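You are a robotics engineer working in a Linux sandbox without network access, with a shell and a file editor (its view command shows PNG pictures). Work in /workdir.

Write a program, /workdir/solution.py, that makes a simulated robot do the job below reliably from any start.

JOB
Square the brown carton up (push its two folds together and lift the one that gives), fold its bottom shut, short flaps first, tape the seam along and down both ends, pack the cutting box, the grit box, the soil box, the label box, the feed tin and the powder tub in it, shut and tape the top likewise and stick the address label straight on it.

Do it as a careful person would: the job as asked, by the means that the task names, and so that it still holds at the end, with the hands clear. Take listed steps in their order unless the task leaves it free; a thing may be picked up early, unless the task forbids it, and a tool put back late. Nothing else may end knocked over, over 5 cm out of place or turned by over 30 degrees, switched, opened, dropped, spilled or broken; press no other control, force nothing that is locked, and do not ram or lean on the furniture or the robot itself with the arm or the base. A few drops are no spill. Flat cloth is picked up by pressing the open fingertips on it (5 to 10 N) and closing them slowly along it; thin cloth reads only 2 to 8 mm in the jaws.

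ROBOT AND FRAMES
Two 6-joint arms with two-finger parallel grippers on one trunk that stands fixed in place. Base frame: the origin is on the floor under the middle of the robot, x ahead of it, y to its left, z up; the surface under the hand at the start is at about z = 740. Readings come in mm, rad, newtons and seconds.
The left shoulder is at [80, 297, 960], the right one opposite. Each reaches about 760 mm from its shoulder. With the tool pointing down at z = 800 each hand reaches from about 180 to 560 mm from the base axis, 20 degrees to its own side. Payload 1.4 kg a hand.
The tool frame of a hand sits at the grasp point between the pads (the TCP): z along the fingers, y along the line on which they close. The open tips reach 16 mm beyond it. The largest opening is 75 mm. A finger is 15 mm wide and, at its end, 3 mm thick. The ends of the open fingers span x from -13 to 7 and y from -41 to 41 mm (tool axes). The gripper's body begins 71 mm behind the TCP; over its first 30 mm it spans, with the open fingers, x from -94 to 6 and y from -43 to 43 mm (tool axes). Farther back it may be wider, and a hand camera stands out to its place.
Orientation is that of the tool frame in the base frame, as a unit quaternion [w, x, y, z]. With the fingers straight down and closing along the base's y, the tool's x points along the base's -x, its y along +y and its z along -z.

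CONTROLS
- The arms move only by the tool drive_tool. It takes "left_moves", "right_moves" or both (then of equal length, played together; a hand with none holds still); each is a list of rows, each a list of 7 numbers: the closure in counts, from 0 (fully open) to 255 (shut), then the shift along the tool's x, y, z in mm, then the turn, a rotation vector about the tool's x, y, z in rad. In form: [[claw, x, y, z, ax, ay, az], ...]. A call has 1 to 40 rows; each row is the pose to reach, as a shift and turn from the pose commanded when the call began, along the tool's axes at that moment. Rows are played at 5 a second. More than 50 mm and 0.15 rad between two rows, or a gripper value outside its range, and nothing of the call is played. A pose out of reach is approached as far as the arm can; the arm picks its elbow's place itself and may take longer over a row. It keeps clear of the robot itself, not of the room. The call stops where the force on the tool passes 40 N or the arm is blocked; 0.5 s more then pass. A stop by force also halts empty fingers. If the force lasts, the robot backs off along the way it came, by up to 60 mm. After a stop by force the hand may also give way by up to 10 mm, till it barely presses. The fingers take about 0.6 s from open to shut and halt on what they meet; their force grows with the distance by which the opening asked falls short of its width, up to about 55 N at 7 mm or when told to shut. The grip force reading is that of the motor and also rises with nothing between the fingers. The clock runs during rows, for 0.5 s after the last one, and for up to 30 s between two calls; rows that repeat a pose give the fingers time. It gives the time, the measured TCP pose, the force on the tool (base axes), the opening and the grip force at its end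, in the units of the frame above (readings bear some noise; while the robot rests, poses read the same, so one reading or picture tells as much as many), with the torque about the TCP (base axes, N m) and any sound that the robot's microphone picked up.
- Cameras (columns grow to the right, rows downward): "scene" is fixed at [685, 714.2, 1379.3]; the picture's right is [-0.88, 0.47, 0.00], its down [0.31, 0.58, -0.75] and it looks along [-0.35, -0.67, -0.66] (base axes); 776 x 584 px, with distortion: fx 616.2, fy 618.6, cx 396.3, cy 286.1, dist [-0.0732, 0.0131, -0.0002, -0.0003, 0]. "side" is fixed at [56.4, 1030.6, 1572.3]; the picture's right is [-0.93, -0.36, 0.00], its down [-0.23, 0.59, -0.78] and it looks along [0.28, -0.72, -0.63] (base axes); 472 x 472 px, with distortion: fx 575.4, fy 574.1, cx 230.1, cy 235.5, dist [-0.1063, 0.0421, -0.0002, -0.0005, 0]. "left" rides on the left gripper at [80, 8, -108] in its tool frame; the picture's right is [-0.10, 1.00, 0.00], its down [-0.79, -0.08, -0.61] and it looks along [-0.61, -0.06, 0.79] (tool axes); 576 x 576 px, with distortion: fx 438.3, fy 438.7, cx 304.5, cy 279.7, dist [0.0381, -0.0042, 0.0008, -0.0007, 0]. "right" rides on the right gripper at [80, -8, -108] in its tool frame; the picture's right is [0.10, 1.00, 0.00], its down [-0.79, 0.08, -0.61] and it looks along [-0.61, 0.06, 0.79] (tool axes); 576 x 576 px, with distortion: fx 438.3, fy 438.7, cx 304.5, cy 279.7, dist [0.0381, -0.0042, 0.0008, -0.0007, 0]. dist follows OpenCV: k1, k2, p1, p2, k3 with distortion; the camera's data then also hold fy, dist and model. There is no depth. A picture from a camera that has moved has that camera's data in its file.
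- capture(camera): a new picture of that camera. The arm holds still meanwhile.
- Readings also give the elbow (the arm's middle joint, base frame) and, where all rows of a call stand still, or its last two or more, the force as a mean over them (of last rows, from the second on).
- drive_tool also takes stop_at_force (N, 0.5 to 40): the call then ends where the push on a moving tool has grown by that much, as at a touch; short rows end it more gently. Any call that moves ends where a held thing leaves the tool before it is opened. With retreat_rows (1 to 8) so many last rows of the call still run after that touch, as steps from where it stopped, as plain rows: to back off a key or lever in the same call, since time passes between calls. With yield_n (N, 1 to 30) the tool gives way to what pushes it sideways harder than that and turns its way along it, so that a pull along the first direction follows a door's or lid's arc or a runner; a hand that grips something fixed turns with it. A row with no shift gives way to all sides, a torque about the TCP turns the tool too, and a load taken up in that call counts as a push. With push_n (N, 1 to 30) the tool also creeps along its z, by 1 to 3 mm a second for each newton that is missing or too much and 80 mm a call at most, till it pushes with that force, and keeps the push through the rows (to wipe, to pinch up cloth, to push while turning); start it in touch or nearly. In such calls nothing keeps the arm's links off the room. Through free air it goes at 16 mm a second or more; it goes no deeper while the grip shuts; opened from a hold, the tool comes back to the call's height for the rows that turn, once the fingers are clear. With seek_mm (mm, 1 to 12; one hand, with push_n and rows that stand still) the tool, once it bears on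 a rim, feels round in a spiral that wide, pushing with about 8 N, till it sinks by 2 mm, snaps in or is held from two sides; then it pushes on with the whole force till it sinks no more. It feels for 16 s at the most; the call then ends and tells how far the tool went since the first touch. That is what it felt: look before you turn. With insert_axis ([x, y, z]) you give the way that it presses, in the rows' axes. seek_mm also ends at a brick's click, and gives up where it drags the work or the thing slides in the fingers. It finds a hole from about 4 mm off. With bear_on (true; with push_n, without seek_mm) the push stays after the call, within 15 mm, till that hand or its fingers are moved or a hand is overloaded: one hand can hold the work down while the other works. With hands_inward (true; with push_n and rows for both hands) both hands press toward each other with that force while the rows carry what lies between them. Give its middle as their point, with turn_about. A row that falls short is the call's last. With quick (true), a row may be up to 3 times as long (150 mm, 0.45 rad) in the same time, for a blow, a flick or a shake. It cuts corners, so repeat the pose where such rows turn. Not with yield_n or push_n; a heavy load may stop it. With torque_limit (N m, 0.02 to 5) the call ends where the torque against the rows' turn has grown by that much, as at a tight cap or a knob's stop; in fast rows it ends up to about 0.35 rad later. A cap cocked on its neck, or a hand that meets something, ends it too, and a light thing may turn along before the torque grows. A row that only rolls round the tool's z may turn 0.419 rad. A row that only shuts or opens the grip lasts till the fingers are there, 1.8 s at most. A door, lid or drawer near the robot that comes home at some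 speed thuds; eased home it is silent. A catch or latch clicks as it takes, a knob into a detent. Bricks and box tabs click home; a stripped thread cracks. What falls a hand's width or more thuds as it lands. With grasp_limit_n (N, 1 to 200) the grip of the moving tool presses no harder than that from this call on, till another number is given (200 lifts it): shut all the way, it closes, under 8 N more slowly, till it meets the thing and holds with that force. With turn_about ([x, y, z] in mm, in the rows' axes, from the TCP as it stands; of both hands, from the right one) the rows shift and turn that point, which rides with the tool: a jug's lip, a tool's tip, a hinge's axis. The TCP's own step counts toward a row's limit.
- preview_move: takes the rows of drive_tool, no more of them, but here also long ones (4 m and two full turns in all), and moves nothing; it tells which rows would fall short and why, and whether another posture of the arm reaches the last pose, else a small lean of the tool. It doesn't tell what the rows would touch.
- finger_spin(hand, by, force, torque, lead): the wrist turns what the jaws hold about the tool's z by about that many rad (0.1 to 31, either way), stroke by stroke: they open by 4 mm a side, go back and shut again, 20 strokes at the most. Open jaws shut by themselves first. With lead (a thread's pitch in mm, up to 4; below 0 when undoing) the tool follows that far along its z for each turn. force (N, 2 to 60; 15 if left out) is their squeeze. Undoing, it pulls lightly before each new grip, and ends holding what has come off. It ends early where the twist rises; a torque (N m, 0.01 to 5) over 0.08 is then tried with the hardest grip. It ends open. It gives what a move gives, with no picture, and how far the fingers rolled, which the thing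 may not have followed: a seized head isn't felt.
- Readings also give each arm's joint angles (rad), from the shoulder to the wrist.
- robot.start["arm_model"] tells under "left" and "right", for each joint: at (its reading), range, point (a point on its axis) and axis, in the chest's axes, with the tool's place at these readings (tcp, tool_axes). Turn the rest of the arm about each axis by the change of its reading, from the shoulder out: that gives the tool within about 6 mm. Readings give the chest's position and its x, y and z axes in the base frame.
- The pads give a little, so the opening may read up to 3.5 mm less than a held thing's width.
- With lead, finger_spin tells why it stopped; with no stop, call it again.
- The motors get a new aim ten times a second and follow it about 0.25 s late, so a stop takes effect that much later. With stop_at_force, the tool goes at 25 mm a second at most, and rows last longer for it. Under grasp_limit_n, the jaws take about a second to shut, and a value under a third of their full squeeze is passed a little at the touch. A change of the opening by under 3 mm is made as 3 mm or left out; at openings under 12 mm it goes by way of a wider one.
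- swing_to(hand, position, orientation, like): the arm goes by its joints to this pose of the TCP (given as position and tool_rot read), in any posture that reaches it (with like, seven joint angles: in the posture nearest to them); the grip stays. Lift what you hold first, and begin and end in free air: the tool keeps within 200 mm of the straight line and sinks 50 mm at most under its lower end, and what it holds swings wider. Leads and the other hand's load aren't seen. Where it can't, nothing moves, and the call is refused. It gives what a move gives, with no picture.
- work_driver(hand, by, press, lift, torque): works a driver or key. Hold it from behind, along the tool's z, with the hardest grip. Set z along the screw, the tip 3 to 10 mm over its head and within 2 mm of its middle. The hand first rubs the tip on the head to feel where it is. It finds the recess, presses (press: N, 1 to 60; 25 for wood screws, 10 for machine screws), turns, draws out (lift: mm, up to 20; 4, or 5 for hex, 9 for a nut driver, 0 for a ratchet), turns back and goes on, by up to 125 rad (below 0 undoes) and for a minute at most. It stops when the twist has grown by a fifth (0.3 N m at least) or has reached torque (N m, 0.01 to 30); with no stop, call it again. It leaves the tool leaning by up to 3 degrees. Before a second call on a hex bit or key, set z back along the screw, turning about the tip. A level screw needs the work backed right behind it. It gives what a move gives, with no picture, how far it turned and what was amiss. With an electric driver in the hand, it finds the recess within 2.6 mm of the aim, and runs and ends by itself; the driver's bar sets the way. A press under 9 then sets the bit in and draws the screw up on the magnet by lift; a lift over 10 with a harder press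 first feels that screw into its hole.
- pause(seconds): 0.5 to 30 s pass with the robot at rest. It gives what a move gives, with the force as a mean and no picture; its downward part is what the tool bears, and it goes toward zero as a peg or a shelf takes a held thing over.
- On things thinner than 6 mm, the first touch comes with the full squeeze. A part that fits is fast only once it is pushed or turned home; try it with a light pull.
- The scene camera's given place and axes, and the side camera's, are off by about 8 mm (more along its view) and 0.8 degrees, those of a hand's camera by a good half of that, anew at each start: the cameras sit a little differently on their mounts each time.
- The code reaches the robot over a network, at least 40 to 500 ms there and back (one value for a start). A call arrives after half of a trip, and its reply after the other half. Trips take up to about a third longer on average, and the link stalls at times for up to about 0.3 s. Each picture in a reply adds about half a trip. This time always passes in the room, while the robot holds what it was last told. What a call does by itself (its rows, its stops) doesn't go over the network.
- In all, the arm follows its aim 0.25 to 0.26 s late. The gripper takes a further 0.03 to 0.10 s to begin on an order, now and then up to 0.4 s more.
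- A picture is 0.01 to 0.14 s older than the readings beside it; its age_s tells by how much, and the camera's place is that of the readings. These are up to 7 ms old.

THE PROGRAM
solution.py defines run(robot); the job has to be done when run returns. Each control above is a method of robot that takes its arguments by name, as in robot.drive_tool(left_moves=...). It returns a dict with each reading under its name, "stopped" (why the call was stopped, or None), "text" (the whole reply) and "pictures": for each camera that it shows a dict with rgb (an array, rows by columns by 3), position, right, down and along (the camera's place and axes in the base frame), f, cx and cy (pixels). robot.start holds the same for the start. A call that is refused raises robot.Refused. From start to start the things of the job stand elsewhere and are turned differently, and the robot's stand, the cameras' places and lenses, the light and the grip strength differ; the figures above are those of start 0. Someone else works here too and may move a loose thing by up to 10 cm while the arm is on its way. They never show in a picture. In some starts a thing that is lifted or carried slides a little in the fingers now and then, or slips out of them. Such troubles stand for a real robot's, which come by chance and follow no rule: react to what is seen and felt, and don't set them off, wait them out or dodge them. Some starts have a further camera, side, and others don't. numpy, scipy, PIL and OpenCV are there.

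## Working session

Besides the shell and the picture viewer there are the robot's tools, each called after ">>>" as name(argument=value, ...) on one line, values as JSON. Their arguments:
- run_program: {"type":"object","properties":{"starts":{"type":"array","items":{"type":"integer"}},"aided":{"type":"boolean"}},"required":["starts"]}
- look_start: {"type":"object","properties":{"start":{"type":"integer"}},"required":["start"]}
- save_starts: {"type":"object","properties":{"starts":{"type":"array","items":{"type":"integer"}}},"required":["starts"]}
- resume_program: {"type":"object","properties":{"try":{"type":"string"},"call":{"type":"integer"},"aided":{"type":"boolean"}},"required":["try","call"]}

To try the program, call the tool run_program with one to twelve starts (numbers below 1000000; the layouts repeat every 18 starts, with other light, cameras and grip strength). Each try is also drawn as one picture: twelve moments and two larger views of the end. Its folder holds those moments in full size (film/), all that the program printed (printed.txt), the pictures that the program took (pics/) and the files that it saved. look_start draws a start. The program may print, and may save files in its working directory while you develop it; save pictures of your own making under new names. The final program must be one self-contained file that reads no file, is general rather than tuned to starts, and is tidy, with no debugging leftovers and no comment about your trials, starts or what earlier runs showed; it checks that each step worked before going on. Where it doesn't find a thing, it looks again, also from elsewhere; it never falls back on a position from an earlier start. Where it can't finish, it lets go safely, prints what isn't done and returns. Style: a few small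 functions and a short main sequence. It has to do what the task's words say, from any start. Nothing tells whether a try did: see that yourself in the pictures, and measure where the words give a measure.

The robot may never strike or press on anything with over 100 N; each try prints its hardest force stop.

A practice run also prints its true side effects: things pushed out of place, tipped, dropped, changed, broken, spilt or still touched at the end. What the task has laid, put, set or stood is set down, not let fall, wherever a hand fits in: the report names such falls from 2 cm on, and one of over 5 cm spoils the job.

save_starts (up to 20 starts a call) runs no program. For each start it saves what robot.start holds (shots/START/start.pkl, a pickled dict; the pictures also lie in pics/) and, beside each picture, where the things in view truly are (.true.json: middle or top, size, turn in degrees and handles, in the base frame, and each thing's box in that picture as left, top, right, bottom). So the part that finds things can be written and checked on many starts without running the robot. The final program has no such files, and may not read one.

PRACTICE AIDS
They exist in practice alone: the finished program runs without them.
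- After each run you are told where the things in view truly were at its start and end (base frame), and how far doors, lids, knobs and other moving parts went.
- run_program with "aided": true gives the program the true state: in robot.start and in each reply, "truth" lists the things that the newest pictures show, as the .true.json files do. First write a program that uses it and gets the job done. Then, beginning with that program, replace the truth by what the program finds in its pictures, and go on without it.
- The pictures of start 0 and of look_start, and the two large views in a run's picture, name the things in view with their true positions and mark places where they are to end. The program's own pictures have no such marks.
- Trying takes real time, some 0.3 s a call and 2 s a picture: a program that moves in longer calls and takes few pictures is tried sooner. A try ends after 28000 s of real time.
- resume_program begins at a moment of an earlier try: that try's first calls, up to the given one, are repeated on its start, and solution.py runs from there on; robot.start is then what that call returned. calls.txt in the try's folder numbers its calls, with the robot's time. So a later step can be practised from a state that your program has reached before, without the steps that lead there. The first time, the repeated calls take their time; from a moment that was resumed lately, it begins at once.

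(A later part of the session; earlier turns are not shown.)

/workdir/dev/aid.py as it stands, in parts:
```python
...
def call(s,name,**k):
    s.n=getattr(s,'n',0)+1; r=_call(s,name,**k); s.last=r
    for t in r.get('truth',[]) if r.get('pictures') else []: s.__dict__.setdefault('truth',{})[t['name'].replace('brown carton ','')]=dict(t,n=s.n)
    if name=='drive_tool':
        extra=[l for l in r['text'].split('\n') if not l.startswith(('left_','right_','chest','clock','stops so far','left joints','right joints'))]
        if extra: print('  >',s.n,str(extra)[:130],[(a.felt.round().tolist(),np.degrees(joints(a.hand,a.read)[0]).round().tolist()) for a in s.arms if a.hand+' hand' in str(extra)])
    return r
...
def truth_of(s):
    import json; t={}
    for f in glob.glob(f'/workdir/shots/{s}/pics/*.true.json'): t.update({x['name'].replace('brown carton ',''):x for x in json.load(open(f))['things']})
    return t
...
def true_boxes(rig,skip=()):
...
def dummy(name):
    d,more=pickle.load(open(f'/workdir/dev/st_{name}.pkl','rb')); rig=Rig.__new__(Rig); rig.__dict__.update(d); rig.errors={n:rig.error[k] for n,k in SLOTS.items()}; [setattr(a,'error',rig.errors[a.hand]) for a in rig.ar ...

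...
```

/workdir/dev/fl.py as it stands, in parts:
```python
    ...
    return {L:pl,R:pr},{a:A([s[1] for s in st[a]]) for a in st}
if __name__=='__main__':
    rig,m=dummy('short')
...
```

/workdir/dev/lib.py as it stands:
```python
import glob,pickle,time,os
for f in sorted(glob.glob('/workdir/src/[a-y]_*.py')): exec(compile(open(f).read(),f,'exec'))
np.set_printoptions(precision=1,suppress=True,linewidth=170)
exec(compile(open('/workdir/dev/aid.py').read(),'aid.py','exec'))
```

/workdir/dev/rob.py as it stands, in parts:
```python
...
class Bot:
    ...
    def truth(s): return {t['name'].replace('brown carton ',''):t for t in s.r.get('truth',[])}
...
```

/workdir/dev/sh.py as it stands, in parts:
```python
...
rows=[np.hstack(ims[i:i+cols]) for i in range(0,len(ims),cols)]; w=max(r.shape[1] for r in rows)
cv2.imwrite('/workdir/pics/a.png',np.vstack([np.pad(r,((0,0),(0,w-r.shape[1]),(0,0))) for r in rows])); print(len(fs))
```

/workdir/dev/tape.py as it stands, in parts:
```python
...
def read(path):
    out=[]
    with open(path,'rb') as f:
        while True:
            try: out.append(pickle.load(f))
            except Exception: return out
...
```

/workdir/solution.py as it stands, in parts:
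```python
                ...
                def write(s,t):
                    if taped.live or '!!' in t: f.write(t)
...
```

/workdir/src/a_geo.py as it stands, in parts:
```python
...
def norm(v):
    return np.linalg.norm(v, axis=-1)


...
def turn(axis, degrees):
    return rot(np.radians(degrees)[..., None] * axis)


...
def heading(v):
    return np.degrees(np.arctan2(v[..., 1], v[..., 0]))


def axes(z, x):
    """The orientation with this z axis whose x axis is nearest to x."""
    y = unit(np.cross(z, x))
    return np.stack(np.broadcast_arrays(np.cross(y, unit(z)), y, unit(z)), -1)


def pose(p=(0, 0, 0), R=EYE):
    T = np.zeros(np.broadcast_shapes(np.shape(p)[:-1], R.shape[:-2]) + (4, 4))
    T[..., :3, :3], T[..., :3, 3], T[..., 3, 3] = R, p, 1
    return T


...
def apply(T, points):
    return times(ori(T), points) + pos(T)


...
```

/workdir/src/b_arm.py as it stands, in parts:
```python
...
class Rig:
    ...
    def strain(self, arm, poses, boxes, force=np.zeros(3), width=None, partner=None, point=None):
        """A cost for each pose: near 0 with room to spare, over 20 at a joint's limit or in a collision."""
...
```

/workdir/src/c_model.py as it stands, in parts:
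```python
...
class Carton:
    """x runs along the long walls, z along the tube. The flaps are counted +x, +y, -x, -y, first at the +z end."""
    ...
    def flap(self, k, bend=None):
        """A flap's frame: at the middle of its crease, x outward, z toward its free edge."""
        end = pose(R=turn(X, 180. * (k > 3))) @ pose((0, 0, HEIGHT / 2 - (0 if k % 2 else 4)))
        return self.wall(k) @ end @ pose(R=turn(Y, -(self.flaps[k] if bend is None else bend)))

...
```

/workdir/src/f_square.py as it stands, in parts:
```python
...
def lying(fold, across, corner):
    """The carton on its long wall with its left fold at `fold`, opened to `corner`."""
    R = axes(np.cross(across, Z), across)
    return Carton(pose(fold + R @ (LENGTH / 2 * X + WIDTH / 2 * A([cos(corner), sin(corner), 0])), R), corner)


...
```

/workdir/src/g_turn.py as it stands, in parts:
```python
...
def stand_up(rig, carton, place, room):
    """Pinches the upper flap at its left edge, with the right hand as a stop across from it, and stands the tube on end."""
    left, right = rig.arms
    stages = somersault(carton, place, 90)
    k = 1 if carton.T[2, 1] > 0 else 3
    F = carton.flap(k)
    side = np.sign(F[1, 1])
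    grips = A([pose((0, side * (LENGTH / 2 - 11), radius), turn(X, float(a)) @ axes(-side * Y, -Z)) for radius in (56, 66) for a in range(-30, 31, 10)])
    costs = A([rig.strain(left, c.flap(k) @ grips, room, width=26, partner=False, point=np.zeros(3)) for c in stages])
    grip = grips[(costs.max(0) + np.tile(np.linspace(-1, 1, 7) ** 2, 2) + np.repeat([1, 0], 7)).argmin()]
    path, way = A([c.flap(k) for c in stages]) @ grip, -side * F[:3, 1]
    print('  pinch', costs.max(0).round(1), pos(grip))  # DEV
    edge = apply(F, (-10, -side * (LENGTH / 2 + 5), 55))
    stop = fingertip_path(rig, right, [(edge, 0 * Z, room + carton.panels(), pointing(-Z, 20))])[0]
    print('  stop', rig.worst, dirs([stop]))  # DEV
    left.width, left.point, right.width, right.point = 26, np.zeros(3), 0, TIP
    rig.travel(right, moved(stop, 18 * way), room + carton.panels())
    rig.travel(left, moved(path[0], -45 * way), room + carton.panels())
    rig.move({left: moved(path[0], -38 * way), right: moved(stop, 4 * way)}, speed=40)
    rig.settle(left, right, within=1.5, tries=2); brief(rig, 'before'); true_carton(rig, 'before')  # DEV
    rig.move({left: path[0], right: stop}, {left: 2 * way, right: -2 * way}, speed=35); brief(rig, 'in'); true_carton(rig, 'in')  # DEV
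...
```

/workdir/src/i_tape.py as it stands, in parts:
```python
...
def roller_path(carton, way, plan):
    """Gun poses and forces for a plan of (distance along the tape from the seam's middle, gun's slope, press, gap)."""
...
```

```bash
cd /workdir; cat dev/log*
```

```text
tape 084032_0 replays 0
  pinch [133.   84.8  73.3  76.5  76.2  72.4  66.6 127.7  80.6  75.2  78.1  77.2  72.9  66.8] [  0. 109.  66.]
  stop 0.0656999445332254 [(0, 5, -161)]
  > 29 ["left hand out of reach, approached as far as the arm can: row 21 (row 21: the arm would meet the robot's body; short by 3.0 mm a [([1.0, -0.0, 2.0], [-66.0, 29.0, 150.0, -56.0, 11.0, 65.0])]
  > 31 ["left hand out of reach, approached as far as the arm can: row 1 (row 1: the arm would meet the robot's body; short by 7.0 mm and [([-0.0, 0.0, 0.0], [-65.0, 29.0, 150.0, -56.0, 10.0, 65.0])]
before [33 53s] l [283. -37. 812.] e[ 0. -0.  0.] r0 F[ 1. -0. -0.] w26 | r [ 223. -372.  901.] e[0. 0. 0.] r0 F[-1. -1.  0.] w0
before [35 53s] at [ 322. -209.  828.] x [   3. -100.   -0.] z [-100.   -3.   -0.] corner 81 [-0.  0.  0.  1. -0.  0.  0.  0.]
  > 36 ["left hand out of reach, approached as far as the arm can: row 1 (row 1: the arm would meet the robot's body; short by 5.0 mm and [([0.0, 0.0, -1.0], [-66.0, 29.0, 150.0, -56.0, 11.0, 65.0])]
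in [38 56s] l [282. -37. 812.] e[-0. -1.  0.] r0 F[ 0.  0. -0.] w26 | r [ 223. -370.  901.] e[ 0.  1. -0.] r0 F[-1. -0.  1.] w0
in [40 56s] at [ 322. -209.  828.] x [   3. -100.   -0.] z [-100.   -3.   -0.] corner 81 [-0.  0.  0.  1. -0.  0.  0.  0.]
pinched [41 58s] l [283. -37. 812.] e[ 0. -0. -0.] r0 F[-0.  0.  0.] w0 | r [ 223. -370.  901.] e[ 0.  1. -0.] r0 F[-0.  1.  0.] w0
  > 42 ["left hand out of reach, approached as far as the arm can: row 1 (row 1: the arm would meet the robot's body; short by 21.0 mm an [([0.0, 0.0, 0.0], [-66.0, 29.0, 150.0, -56.0, 11.0, 65.0])]
  > 46 ["left hand out of reach, approached as far as the arm can: row 1 (row 1: the arm would meet the robot's body; short by 28.0 mm an [([1.0, -1.0, -0.0], [-66.0, 29.0, 150.0, -57.0, 11.0, 65.0])]
      [-98. 184. -17.] 0 81 828 0
      [127. 118.  11.] 23 81 827 23
      [175. 136. -56.] 46 81 827 46
      [ 168.  162. -124.] 69 81 827 69
      [ 117.  195. -183.] 91 81 827 91
down [62 77s] l [445. -21. 993.] e[-3. -1.  1.] r1 F[-1. -0.  1.] w0 | r [ 252. -340. 1054.] e[-1.  1.  3.] r0 F[-0. -1. -2.] w0
[ 400.  -140.   875.5]
stood [66 80s] at [ 322. -209.  827.] x [   3. -100.   -0.] z [-100.   -3.   -0.] corner 81 [-0.  0.  0.  1. -0.  0.  0.  0.]
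saved stood3 call 66
```

```bash
cd /workdir; cat > dev/plan18.py <<'EOF'
from lib import *
def layout(i):
    rig=Record(truth=truth_of(i)); return rig,true_boxes(rig)
def true_flat(rig):
    t=rig.truth['brown carton']; across=turn(Z,float(t['yaw']))@X
    return lying(A(t['centre'])*[1,1,0]+(TABLE+CARD)*Z-120*across,across,2.)
def draw(boxes,extra=(),text=''):
    im=np.full((230,330,3),255,np.uint8); px=lambda p:np.int32(np.c_[165-p[:,1]/4,228-p[:,0]/4])
    for x in range(200,900,100): cv2.line(im,(0,228-x//4),(330,228-x//4),(225,)*3)
    for y in range(-600,601,100): cv2.line(im,(165-y//4,0),(165-y//4,230),(225,)*3 if y else (160,)*3)
    for bs,col in [(boxes,(0,0,0)),([PLATFORM],(150,150,150))]+list(extra):
        for b in bs:
            P=apply(b.T,A(list(itertools.product((-1,1),repeat=3)))*b.half); cv2.polylines(im,[cv2.convexHull(px(P))],True,col)
    cv2.putText(im,text,(2,12),0,.4,(0,0,200)); return im
def show(ims,cols=4):
    ims=ims+[ims[0]*0]*(-len(ims)%cols); cv2.imwrite('/workdir/pics/a.png',np.vstack([np.hstack(ims[i:i+cols]) for i in range(0,len(ims),cols)]))
if __name__=='__main__':
    ims=[]
    for i in range(18):
        rig,room=layout(i)
        f=true_flat(rig); ims.append(draw(room,[([box(f.T,(410,10,273))],(0,90,200))],f'{i} {pos(f.T)[:2].round()}'))
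    show(ims)
EOF
cd dev; python3 plan18.py
```

```text
(no output)
```

View /workdir/pics/a.png

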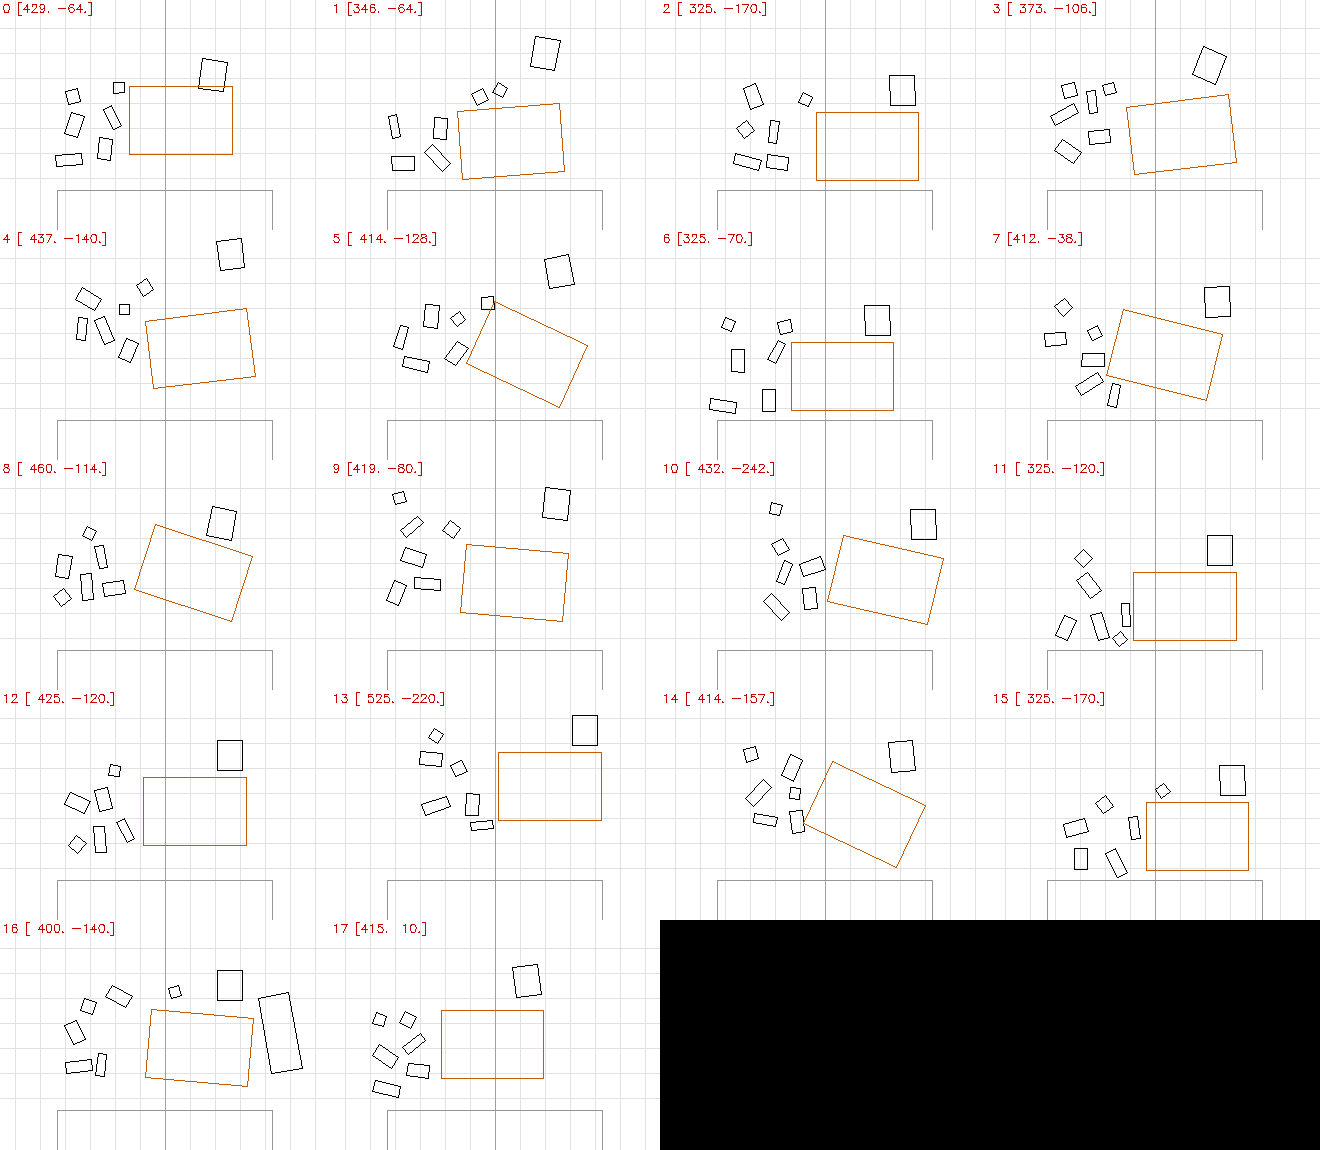

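```bash
cd /workdir; cat > dev/t2.py <<'EOF'
from lib import *
rig,m=dummy('sq4418'); c0=m.c.but(corner=90.); left=rig.left
G=[(r,a,t) for r in (45,56,66) for a in range(-50,51,10) for t in (0,8,16)]
for yaw in (0,-20,7):
  print('yaw',yaw)
  for xc in (325,350,375,400,440):
    row=[]
    for yc in (-250,-180,-110,-40):
        c=c0.but(T=pose((xc,yc,828),turn(Z,float(yaw))@axes(-X,-Y))); F=c.flap(1); side=np.sign(F[1,1])
        P=A([F@pose((0,side*109,r),turn(X,float(a)*side)@turn(Z,side*float(t))@axes(-side*Y,-Z)) for r,a,t in G])
        cost=np.maximum(*[rig.strain(left,P@pose(-b*Z),[],width=26,partner=False,point=np.zeros(3)) for b in (0,35)])
        out=[]
        for t in (0,8,16):
            k=[i for i,g in enumerate(G) if g[2]==t]; j=k[cost[k].argmin()]; out.append(f'{cost[j]:3.0f}@{G[j][0]},{heading(P[j,:3,2]):4.0f}')
        row.append(' '.join(out))
    print(xc,' | '.join(row))
print(P[2,:3,2])
EOF
cd dev; time python3 t2.py
```

```text
yaw 0
325   2@56,-130  88@45, -40 133@45, -40 |  68@45,-120 136@45, -40 201@45, -40 |  84@45,-120 160@66,-140 218@66,-140 |  60@66,-110 107@66,-130 140@66,-140
350   3@66,-130  85@45, -40 127@45, -40 |  62@45,-120 130@45, -40 191@45, -40 |  85@66,-120 169@66,-140 226@66,-140 |  66@66,-110 118@66,-130 155@66,-130
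375   1@45,-120  82@45, -40 120@45, -40 |  57@45,-120 124@45, -40 180@45, -40 |  78@45,-110 183@66,-140 239@66,-140 |  74@66,-110 132@66,-130 171@66,-130
400   0@56,-120  79@45, -40 114@45, -40 |  57@66,-120 118@45, -40 169@45, -40 |  76@66,-110 189@45, -40 256@45, -40 |  83@66,-110 149@66,-120 188@66,-130
440   0@45,-110  74@45, -40 103@45, -40 |   3@45,-110 106@45, -40 150@45, -40 |  68@45,-100 164@45, -40 222@45, -40 |  84@66,-100 175@66,-120 225@66,-130
yaw -20
325   3@45,-120 118@45, -60 163@45, -60 |  73@45,-110 193@45, -90 254@45, -60 |  85@45,-110 155@66,-130 197@66,-140 |  62@66,-100 109@66,-120 143@66,-130
350   1@45,-120 111@45, -60 154@45, -60 |  65@45,-110 171@45, -90 235@45, -60 |  84@66,-110 168@66,-130 218@66,-140 |  68@66,-100 123@66,-120 161@66,-120
375   2@66,-120 104@45, -60 144@45, -60 |  59@45,-110 153@45, -90 215@45, -60 |  79@45,-100 184@66,-130 243@66,-130 |  76@66,-100 139@66,-120 181@66,-120
400   1@45,-110  96@45, -90 134@45, -60 |   4@45,-110 138@45, -90 195@45, -60 |  69@45,-100 200@45, -80 265@66,-130 |  86@66,-100 158@66,-120 203@66,-120
440   0@56,-110  84@45, -90 117@45, -60 |   4@45,-100 115@45, -80 165@45, -60 |  58@45,-100 160@45, -80 230@45, -60 |  70@45, -90 196@66,-120 245@66,-120
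yaw 7
325   1@66,-133  81@45, -33 128@45, -43 |  61@66, -33 122@45, -33 192@45, -33 |  85@45,-123 197@45, -33 282@45,-133 |  63@56,-113 112@66,-133 151@66,-133
350   2@45,-123  78@45, -33 120@45, -33 |  60@45,-123 116@45, -33 179@45, -33 |  87@66,-123 184@45, -33 269@45, -33 |  66@66,-113 122@66,-133 162@66,-133
375   1@45,-123  75@45, -33 113@45, -33 |  57@45,-123 110@45, -33 167@45, -33 |  76@45,-113 173@45, -33 250@45, -33 |  74@66,-113 134@66,-133 175@66,-133
400   0@66,-123  72@45, -33 106@45, -33 |  57@66,-123 104@45, -33 156@45, -33 |  71@56,-113 162@45, -33 232@45, -33 |  83@66,-113 151@66,-133 192@66,-133
440   0@45,-113  67@45, -33  96@45, -33 |   2@45,-113  95@45, -33 139@45, -33 |  67@45,-103 144@45, -33 203@45, -33 |  84@66,-103 176@66,-123 226@66,-133
[-0.7 -0.7  0.3]
real	0m1.280s
user	0m1.463s
sys	0m0.020s
```

```bash
cd /workdir/dev; sed -i 's/turn(Z,side\*float(t))/turn(Z,-side*float(t))/; s/for t in (0,8,16)/for t in (10,18,26)/g; s/range(-50,51,10)/range(-20,21,10)/' t2.py; python3 t2.py
```

```text
yaw 0
325   0@45,-110   2@56,-110   4@45,-100 |   2@56,-110   4@45,-100  26@56,-100 |   5@45,-100  35@45, -90  31@45, -90 |  64@45, -90  65@45, -80  56@45, -80
350   0@45,-100   0@45,-100   1@45, -90 |   0@45,-100   1@45, -90   1@45, -90 |   3@66,-100   2@45, -90   7@45, -80 |  66@66, -90  60@45, -80  57@56, -70
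375   0@45,-100   0@45, -90   0@45, -90 |   0@45,-100   0@45, -90   0@45, -80 |   1@45, -90   1@66, -90   0@45, -80 |  61@45, -80  57@56, -80   6@45, -70
400   0@45,-100   0@45, -90   0@45, -80 |   0@45, -90   0@45, -80   0@45, -80 |   0@45, -90   0@45, -80   0@45, -70 |  55@45, -80  57@45, -70   1@45, -70
440   0@45,-100   0@45, -90   0@45, -80 |   0@45, -90   0@45, -80   0@45, -80 |   0@45, -80   0@45, -70   0@45, -70 |   1@56, -80   1@45, -70   1@66, -70
yaw -20
325   0@45,-100   0@45, -90   0@45, -90 |   0@66,-100   0@56, -90   1@66, -90 |   3@45, -90  60@66, -90  69@66, -90 |  65@66,-120  67@66,-130  77@66,-130
350   0@45,-100   0@45, -90   0@66, -90 |   0@45, -90   0@66, -90   2@66, -90 |   1@56, -90  66@66, -90  77@66, -90 |  71@66,-120  72@66,-130  75@66,-130
375   0@45,-100   0@45, -90   0@66, -90 |   0@45, -90   1@66, -90  58@66, -90 |   3@45, -90  72@66, -90  85@66, -90 |  70@66,-110  73@66,-120  73@66,-130
400   0@45, -90   0@66, -90   1@66, -90 |   0@45, -90   2@66, -90  61@66, -90 |  57@45, -90  77@66,-130  93@66, -90 |  68@66,-110  71@66,-120  73@66,-130
440   0@45, -90   0@66, -90   4@66, -90 |   0@66, -90  58@66, -90  67@66, -90 |  62@45, -90  88@45, -90  98@66,-130 |  76@66,-110  81@66,-120  88@66,-130
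yaw 7
325  22@45,-103  21@45,-103  22@45,-103 |  22@45,-103  21@45,-103  32@45, -93 |  22@45,-103  43@45, -93  33@45, -93 |  63@45, -93  65@45, -83  56@45, -83
350   0@45,-103   0@45,-103   1@56,-103 |   0@45,-103   1@56,-103   4@45, -93 |   2@56,-103   4@45, -93  24@56, -93 |  62@66, -93  60@45, -83  57@56, -73
375   0@45,-103   0@45, -93   0@45, -93 |   0@56,-103   0@45, -93   0@45, -83 |   1@45, -93   2@56, -93   0@45, -83 |  61@45, -83  57@45, -83   8@45, -73
400   0@45,-103   0@45, -93   0@45, -83 |   0@45, -93   0@45, -83   0@45, -83 |   0@45, -93   0@45, -83   0@45, -73 |  55@45, -83  57@66, -83   1@45, -73
440   0@45,-103   0@45, -93   0@45, -83 |   0@45, -93   0@45, -83   0@45, -73 |   0@45, -83   0@45, -73   0@45, -73 |   1@56, -83   1@45, -73   0@45, -63
[-0.2 -0.9 -0.4]
```

```bash
cd /workdir; python3 - <<'EOF'
s=open('src/g_turn.py').read()
i=s.index("    grips = A([pose((0, side"); j=s.index("    edge = apply(F")
s=s[:i]+'''    choices = A(list(itertools.product((50, 58, 66), range(-20, 21, 10), (0, 6, 12))), float)
    tilts = np.r_[1, np.linspace(1, 0, len(stages) - 2), 0]
    paths = A([c.flap(k) @ pose(side * (LENGTH / 2 - 11) * Y + choices[:, :1] * Z, turn(X, side * choices[:, 1])
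                                @ turn(Z, -side * tilt * choices[:, 2]) @ axes(-side * Y, -Z)) for c, tilt in zip(stages, tilts)])
    costs = A([rig.strain(left, T, room, width=26, partner=False, point=np.zeros(3)) for T in (*paths, paths[0] @ pose(-35 * Z))])
    best = (costs.max(0) + norm((choices - (66, 0, 0)) / (16, 20, 9)) ** 2).argmin()
    path, way = paths[:, best], -side * F[:3, 1]
    print('  pinch', costs[:, best].round(1), choices[best])  # DEV
'''+s[j:]
open('src/g_turn.py','w').write(s)
EOF
rm -f dev/log*
```

```text
(no output)
```

>>> resume_program(try="053_start2", call=27, aided=true)

```text
start 2: the program ran to its end; ended at 77 s after 33 calls; force stops 0; side effects: none; picture: runs/056_start2/film.png
truly, at the start (base frame, mm): brown carton middle [325.0, -85.0, 742.0], turned -90.0 degrees; cutting box middle [264.0, 311.0, 760.0], turned -105.0 degrees; brown carton inside top [280.0, -85.0, 828.0], turned -90.0 degrees; grit box middle [262.0, 190.0, 759.0], turned -96.0 degrees; soil box middle [526.0, 287.0, 760.0], turned 19.0 degrees; label box middle [384.0, 205.0, 752.0], turned 173.0 degrees; feed tin middle [393.0, 319.0, 759.0], turned 40.0 degrees; powder tub middle [513.0, 77.0, 760.0], turned 65.0 degrees; address label middle [550.0, -310.0, 815.0], turned -90.0 degrees; brown carton left bottom flap middle [235.0, -50.0, 749.0], turned to 0.0 degrees (shut 90.0, open 0.0); brown carton left wall middle [325.0, -50.0, 749.0], turned to 2.0 degrees (shut 90.0, open 0.0); brown carton front bottom flap middle [231.0, -85.0, 742.0], turned to 0.0 degrees (shut 90.0, open 0.0); brown carton left top flap middle [415.0, -50.0, 749.0], turned to 0.0 degrees (shut 90.0, open 0.0); brown carton front top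 flap middle [419.0, -85.0, 742.0], turned to 0.0 degrees (shut 90.0, open 0.0); brown carton back bottom flap middle [231.0, -255.0, 752.0], turned to 0.0 degrees (shut 90.0, open 0.0); brown carton back wall middle [325.0, -255.0, 752.0], turned to 178.0 degrees (shut 90.0, open 0.0)
truly, at the end (base frame, mm): brown carton middle [323.0, -152.0, 910.0], turned -72.0 degrees; cutting box middle [264.0, 311.0, 760.0], turned -105.0 degrees; brown carton inside top [404.0, -111.0, 945.0], turned -72.0 degrees; grit box middle [262.0, 190.0, 759.0], turned -96.0 degrees; soil box middle [526.0, 287.0, 760.0], turned 19.0 degrees; label box middle [384.0, 205.0, 752.0], turned 173.0 degrees; feed tin middle [393.0, 319.0, 759.0], turned 40.0 degrees; powder tub middle [513.0, 77.0, 760.0], turned 65.0 degrees; address label middle [550.0, -310.0, 815.0], turned -90.0 degrees; brown carton left bottom flap middle [372.0, -7.0, 949.0], turned to 7.8 degrees (shut 90.0, open 0.0); brown carton left wall middle [375.0, -36.0, 864.0], turned to 78.7 degrees (shut 90.0, open 0.0); brown carton back bottom flap middle [493.0, -99.0, 997.0], turned to -1.5 degrees (shut 90.0, open 0.0); brown carton back wall middle [495.0, -135.0, 910.0], turned to 101.3 degrees (shut 90.0, open 0.0); brown carton front bottom flap middle [319.0, -117.0, 997.0], turned to -0.1 degrees (shut 90.0, open 0.0); brown carton left top flap middle [378.0, -70.0, 781.0], turned to -0.0 degrees (shut 90.0, open 0.0); brown carton right bottom flap middle [439.0, -216.0, 1039.0], turned to 1.2 degrees (shut 90.0, open 0.0)
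truly, parts that move: brown carton left bottom flap turns from 90 (shut) to 0 (open) degrees: 0 at the start, 0 to 18.8 on the way, 7.8 at the end; brown carton left wall turns from 90 (shut) to 0 (open) degrees: 2 at the start, 2 to 88 on the way, 78.7 at the end; brown carton front bottom flap turns from 90 (shut) to 0 (open) degrees: 0 at the start, -0.8 to 0.9 on the way, -0.1 at the end; brown carton left top flap turns from 90 (shut) to 0 (open) degrees: 0 at the start, 0 to 0 on the way, -0 at the end; brown carton front top flap turns from 90 (shut) to 0 (open) degrees: 0 at the start, 0 to 0 on the way, 0 at the end; brown carton back bottom flap turns from 90 (shut) to 0 (open) degrees: 0 at the start, -1.6 to 2.5 on the way, -1.5 at the end; brown carton back wall turns from 90 (shut) to 0 (open) degrees: 178 at the start, 92 to 178 on the way, 101.3 at the end; brown carton right wall turns from 90 (shut) to 0 (open) degrees: 81.5 at the start, 80.3 to 88 on the way, 88 at the end
```

```bash
cd /workdir; cat dev/log*
```

```text
tape 084328_0 replays 0
  pinch [28.6 24.2  0.   0.   0.   0.3  3.  23.4] [ 50. -10.  12.]
  stop 0.0656999445332254 [(0, 5, -161)]
before [32 54s] l [218. -77. 914.] e[1. 0. 0.] r0 F[ 0. -1. -3.] w26 | r [ 221. -354.  904.] e[-0. -1.  0.] r0 F[-1.  1. -2.] w0
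before [34 54s] at [ 321. -207.  828.] x [   2. -100.    0.] z [-100.   -2.    0.] corner 82 [ 0.  0.  0.  1. -0.  0.  0.  0.]
in [35 56s] l [ 221. -109.  912.] e[ 3.  6. -1.] r1 F[-2. 10.  3.] w26 | r [ 222. -359.  906.] e[  1. -10.   2.] r3 F[-0. -9.  1.] w0
in [37 56s] at [ 323. -214.  829.] x [   2. -100.    1.] z [-100.   -2.    1.] corner 80 [ 4.  0. 18. -1. -0.  0.  0.  0.]
pinched [38 58s] l [ 221. -113.  920.] e[3. 2. 6.] r1 F[-1.  8.  0.] w4 | r [ 222. -360.  907.] e[  2. -11.   3.] r3 F[ 0. -8. -1.] w0
      [  4. 121.  49.] 10 88 846 9
      [  5. 122.  48.] 9 88 887 9
      [  4. 121.  49.] 6 88 920 6
      [  3. 120.  49.] 4 88 930 4
      [  3. 120.  50.] 7 88 938 6
down [56 73s] l [ 447.  -20. 1000.] e[-1.  0. 24.] r4 F[-1.  1.  5.] w3 | r [ 251. -339. 1052.] e[-2.  2.  1.] r2 F[ 0. -1. -1.] w0
[ 400.  -140.   875.5]
stood [60 76s] at [ 409. -143.  910.] x [ 28. -88.  38.] z [-4. 38. 92.] corner 79 [ 1. -2.  8. -0. -0.  0. -0.  0.]
saved stood3 call 60
```

View /workdir/pics/a.png

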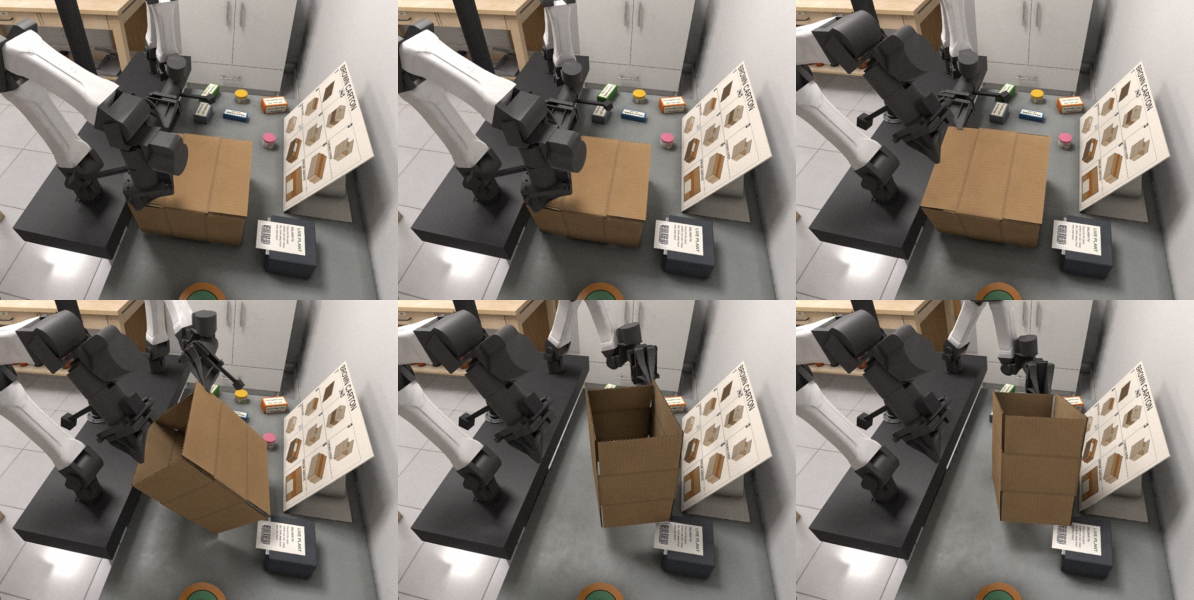

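```bash
cd /workdir; cat > dev/t2.py <<'EOF'
from lib import *
rig,m=dummy('sq4418'); r=rig.right
H=LENGTH/2+CARD
plan=[(-H-20-50,88,0,12),(-H-20-50,88,5,0),(-H-20,85,5,0),(-H,70,7,0),(-20,65,8,0),(60,60,8,0),(H,52,8,0),(H+20,45,4,0),(H+20+50,45,4,0),(H+20+55,58,3,0)]
import itertools
for z,name in ((TABLE+FLAP+HEIGHT/2,'bottom'),(TABLE+HEIGHT/2+CARD,'top')):
  for s in (90,105,120):
    print(name,s)
    for x in (340,370,400,440,480):
        row=[]
        for y in (-200,-150,-100,-50,0):
            c=Carton(pose((x,y,z),turn(Z,float(s)))); way=c.T[:3,0]; best=[]
            for tilt in (0,10,20):
                g=pose((-187,33,-2),turn(Y,-float(tilt))@axes(-Z,X)); P,F=roller_path(c,way,plan); P=P@inv(TAPING_GRIP)@g
                r.weight,r.centre=4.7,apply(inv(g),GUN_BALANCE)
                cost=rig.strain(r,P,[],width=22,partner=False,point=A([0,0,100.])); best.append(f'{cost.max():3.0f}')
            row.append(' '.join(best))
        print('  ',x,' | '.join(row))
EOF
cd dev; time python3 t2.py
```

```text
bottom 90
   340   0   0   0 |   0   1  69 |   0   2 127 |   0  80 254 |  60 175 441
   370   0   0   0 |   0   0  60 |   0   0 114 |   0  72 235 |  61 155 417
   400   0   0   0 |   0   0   2 |   0   0 107 |   0  73 222 |  67 151 399
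   440   0   0   0 |   0   0  58 |   0   0 108 |   0  81 218 |  81 163 389
   480   0   0   0 |   0   0  62 |   0   1 120 |   4  97 231 | 101 189 401
bottom 105
   340   0   0   0 |   0   0   0 |   0   0   0 |   0   0  67 |   0   0 138
   370   0   0   0 |   0   0   0 |   0   0   0 |   0   0  61 |   0   0 123
   400   0   0   0 |   0   0   0 |   0   0   0 |   0   0  60 |   0   0 117
   440   0   0   0 |   0   0   0 |   0   0   0 |   0   0  60 |   0   4 117
   480   0   0   0 |   0   0   0 |   0   0   0 |   0   0  65 |   0  62 128
bottom 120
   340   0   0   0 |   0   0   0 |   0   0   0 |   0   0   0 |   0   0   0
   370   0   0   0 |   0   0   0 |   0   0   0 |   0   0   0 |   0   0   0
   400   0   0   0 |   0   0   0 |   0   0   0 |   0   0   0 |   0   0   0
   440   0   0   0 |   0   0   0 |   0   0   0 |   0   0   0 |   0   0   0
   480   0   0   0 |   0   0   0 |   0   0   0 |   0   0   0 |   0   0   0
top 90
   340  59   1   0 |  60   1   1 |  60   2  76 |  57   3 170 |   3 117 329
   370   5   0   0 |  56   0   0 |  56   0  69 |   3   1 155 |   1 104 308
   400   1   0   0 |   2   0   0 |   2   0  66 |   1   0 145 |   3 104 293
   440   0   0   0 |   0   0   0 |   0   0  67 |   0  60 145 |  63 115 287
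   480   0   0   0 |   0   0   0 |   0   0  75 |   0  68 157 |  78 137 300
top 105
   340   1   4  23 |   3   4  23 |   3   4  22 |   2   4  22 |  23  29  85
   370   0   0   0 |   0   0   0 |   1   0   0 |   0   0   0 |   1   1  76
   400   0   0   0 |   0   0   0 |   0   0   0 |   0   0   0 |   0   0  73
   440   0   0   0 |   0   0   0 |   0   0   0 |   0   0   0 |   0   0  75
   480   0   0   0 |   0   0   0 |   0   0   0 |   0   0   0 |   0   0  82
top 120
   340  36  60  34 |  33  59  33 |  32  58  32 |  32  56  31 |  32  54  30
   370  26   8  31 |  22   8  31 |  22   8  30 |  22   8  29 |  22   8  28
   400   4   0   0 |   1   0   0 |   0   0   0 |   0   0   0 |   0   0   0
   440   3   0   0 |   1   0   0 |   0   0   0 |   0   0   0 |   0   0   0
   480   3   0   0 |   0   0   0 |   0   0   0 |   0   0   0 |   0   0   0
real	0m1.749s
user	0m1.918s
sys	0m0.023s
```

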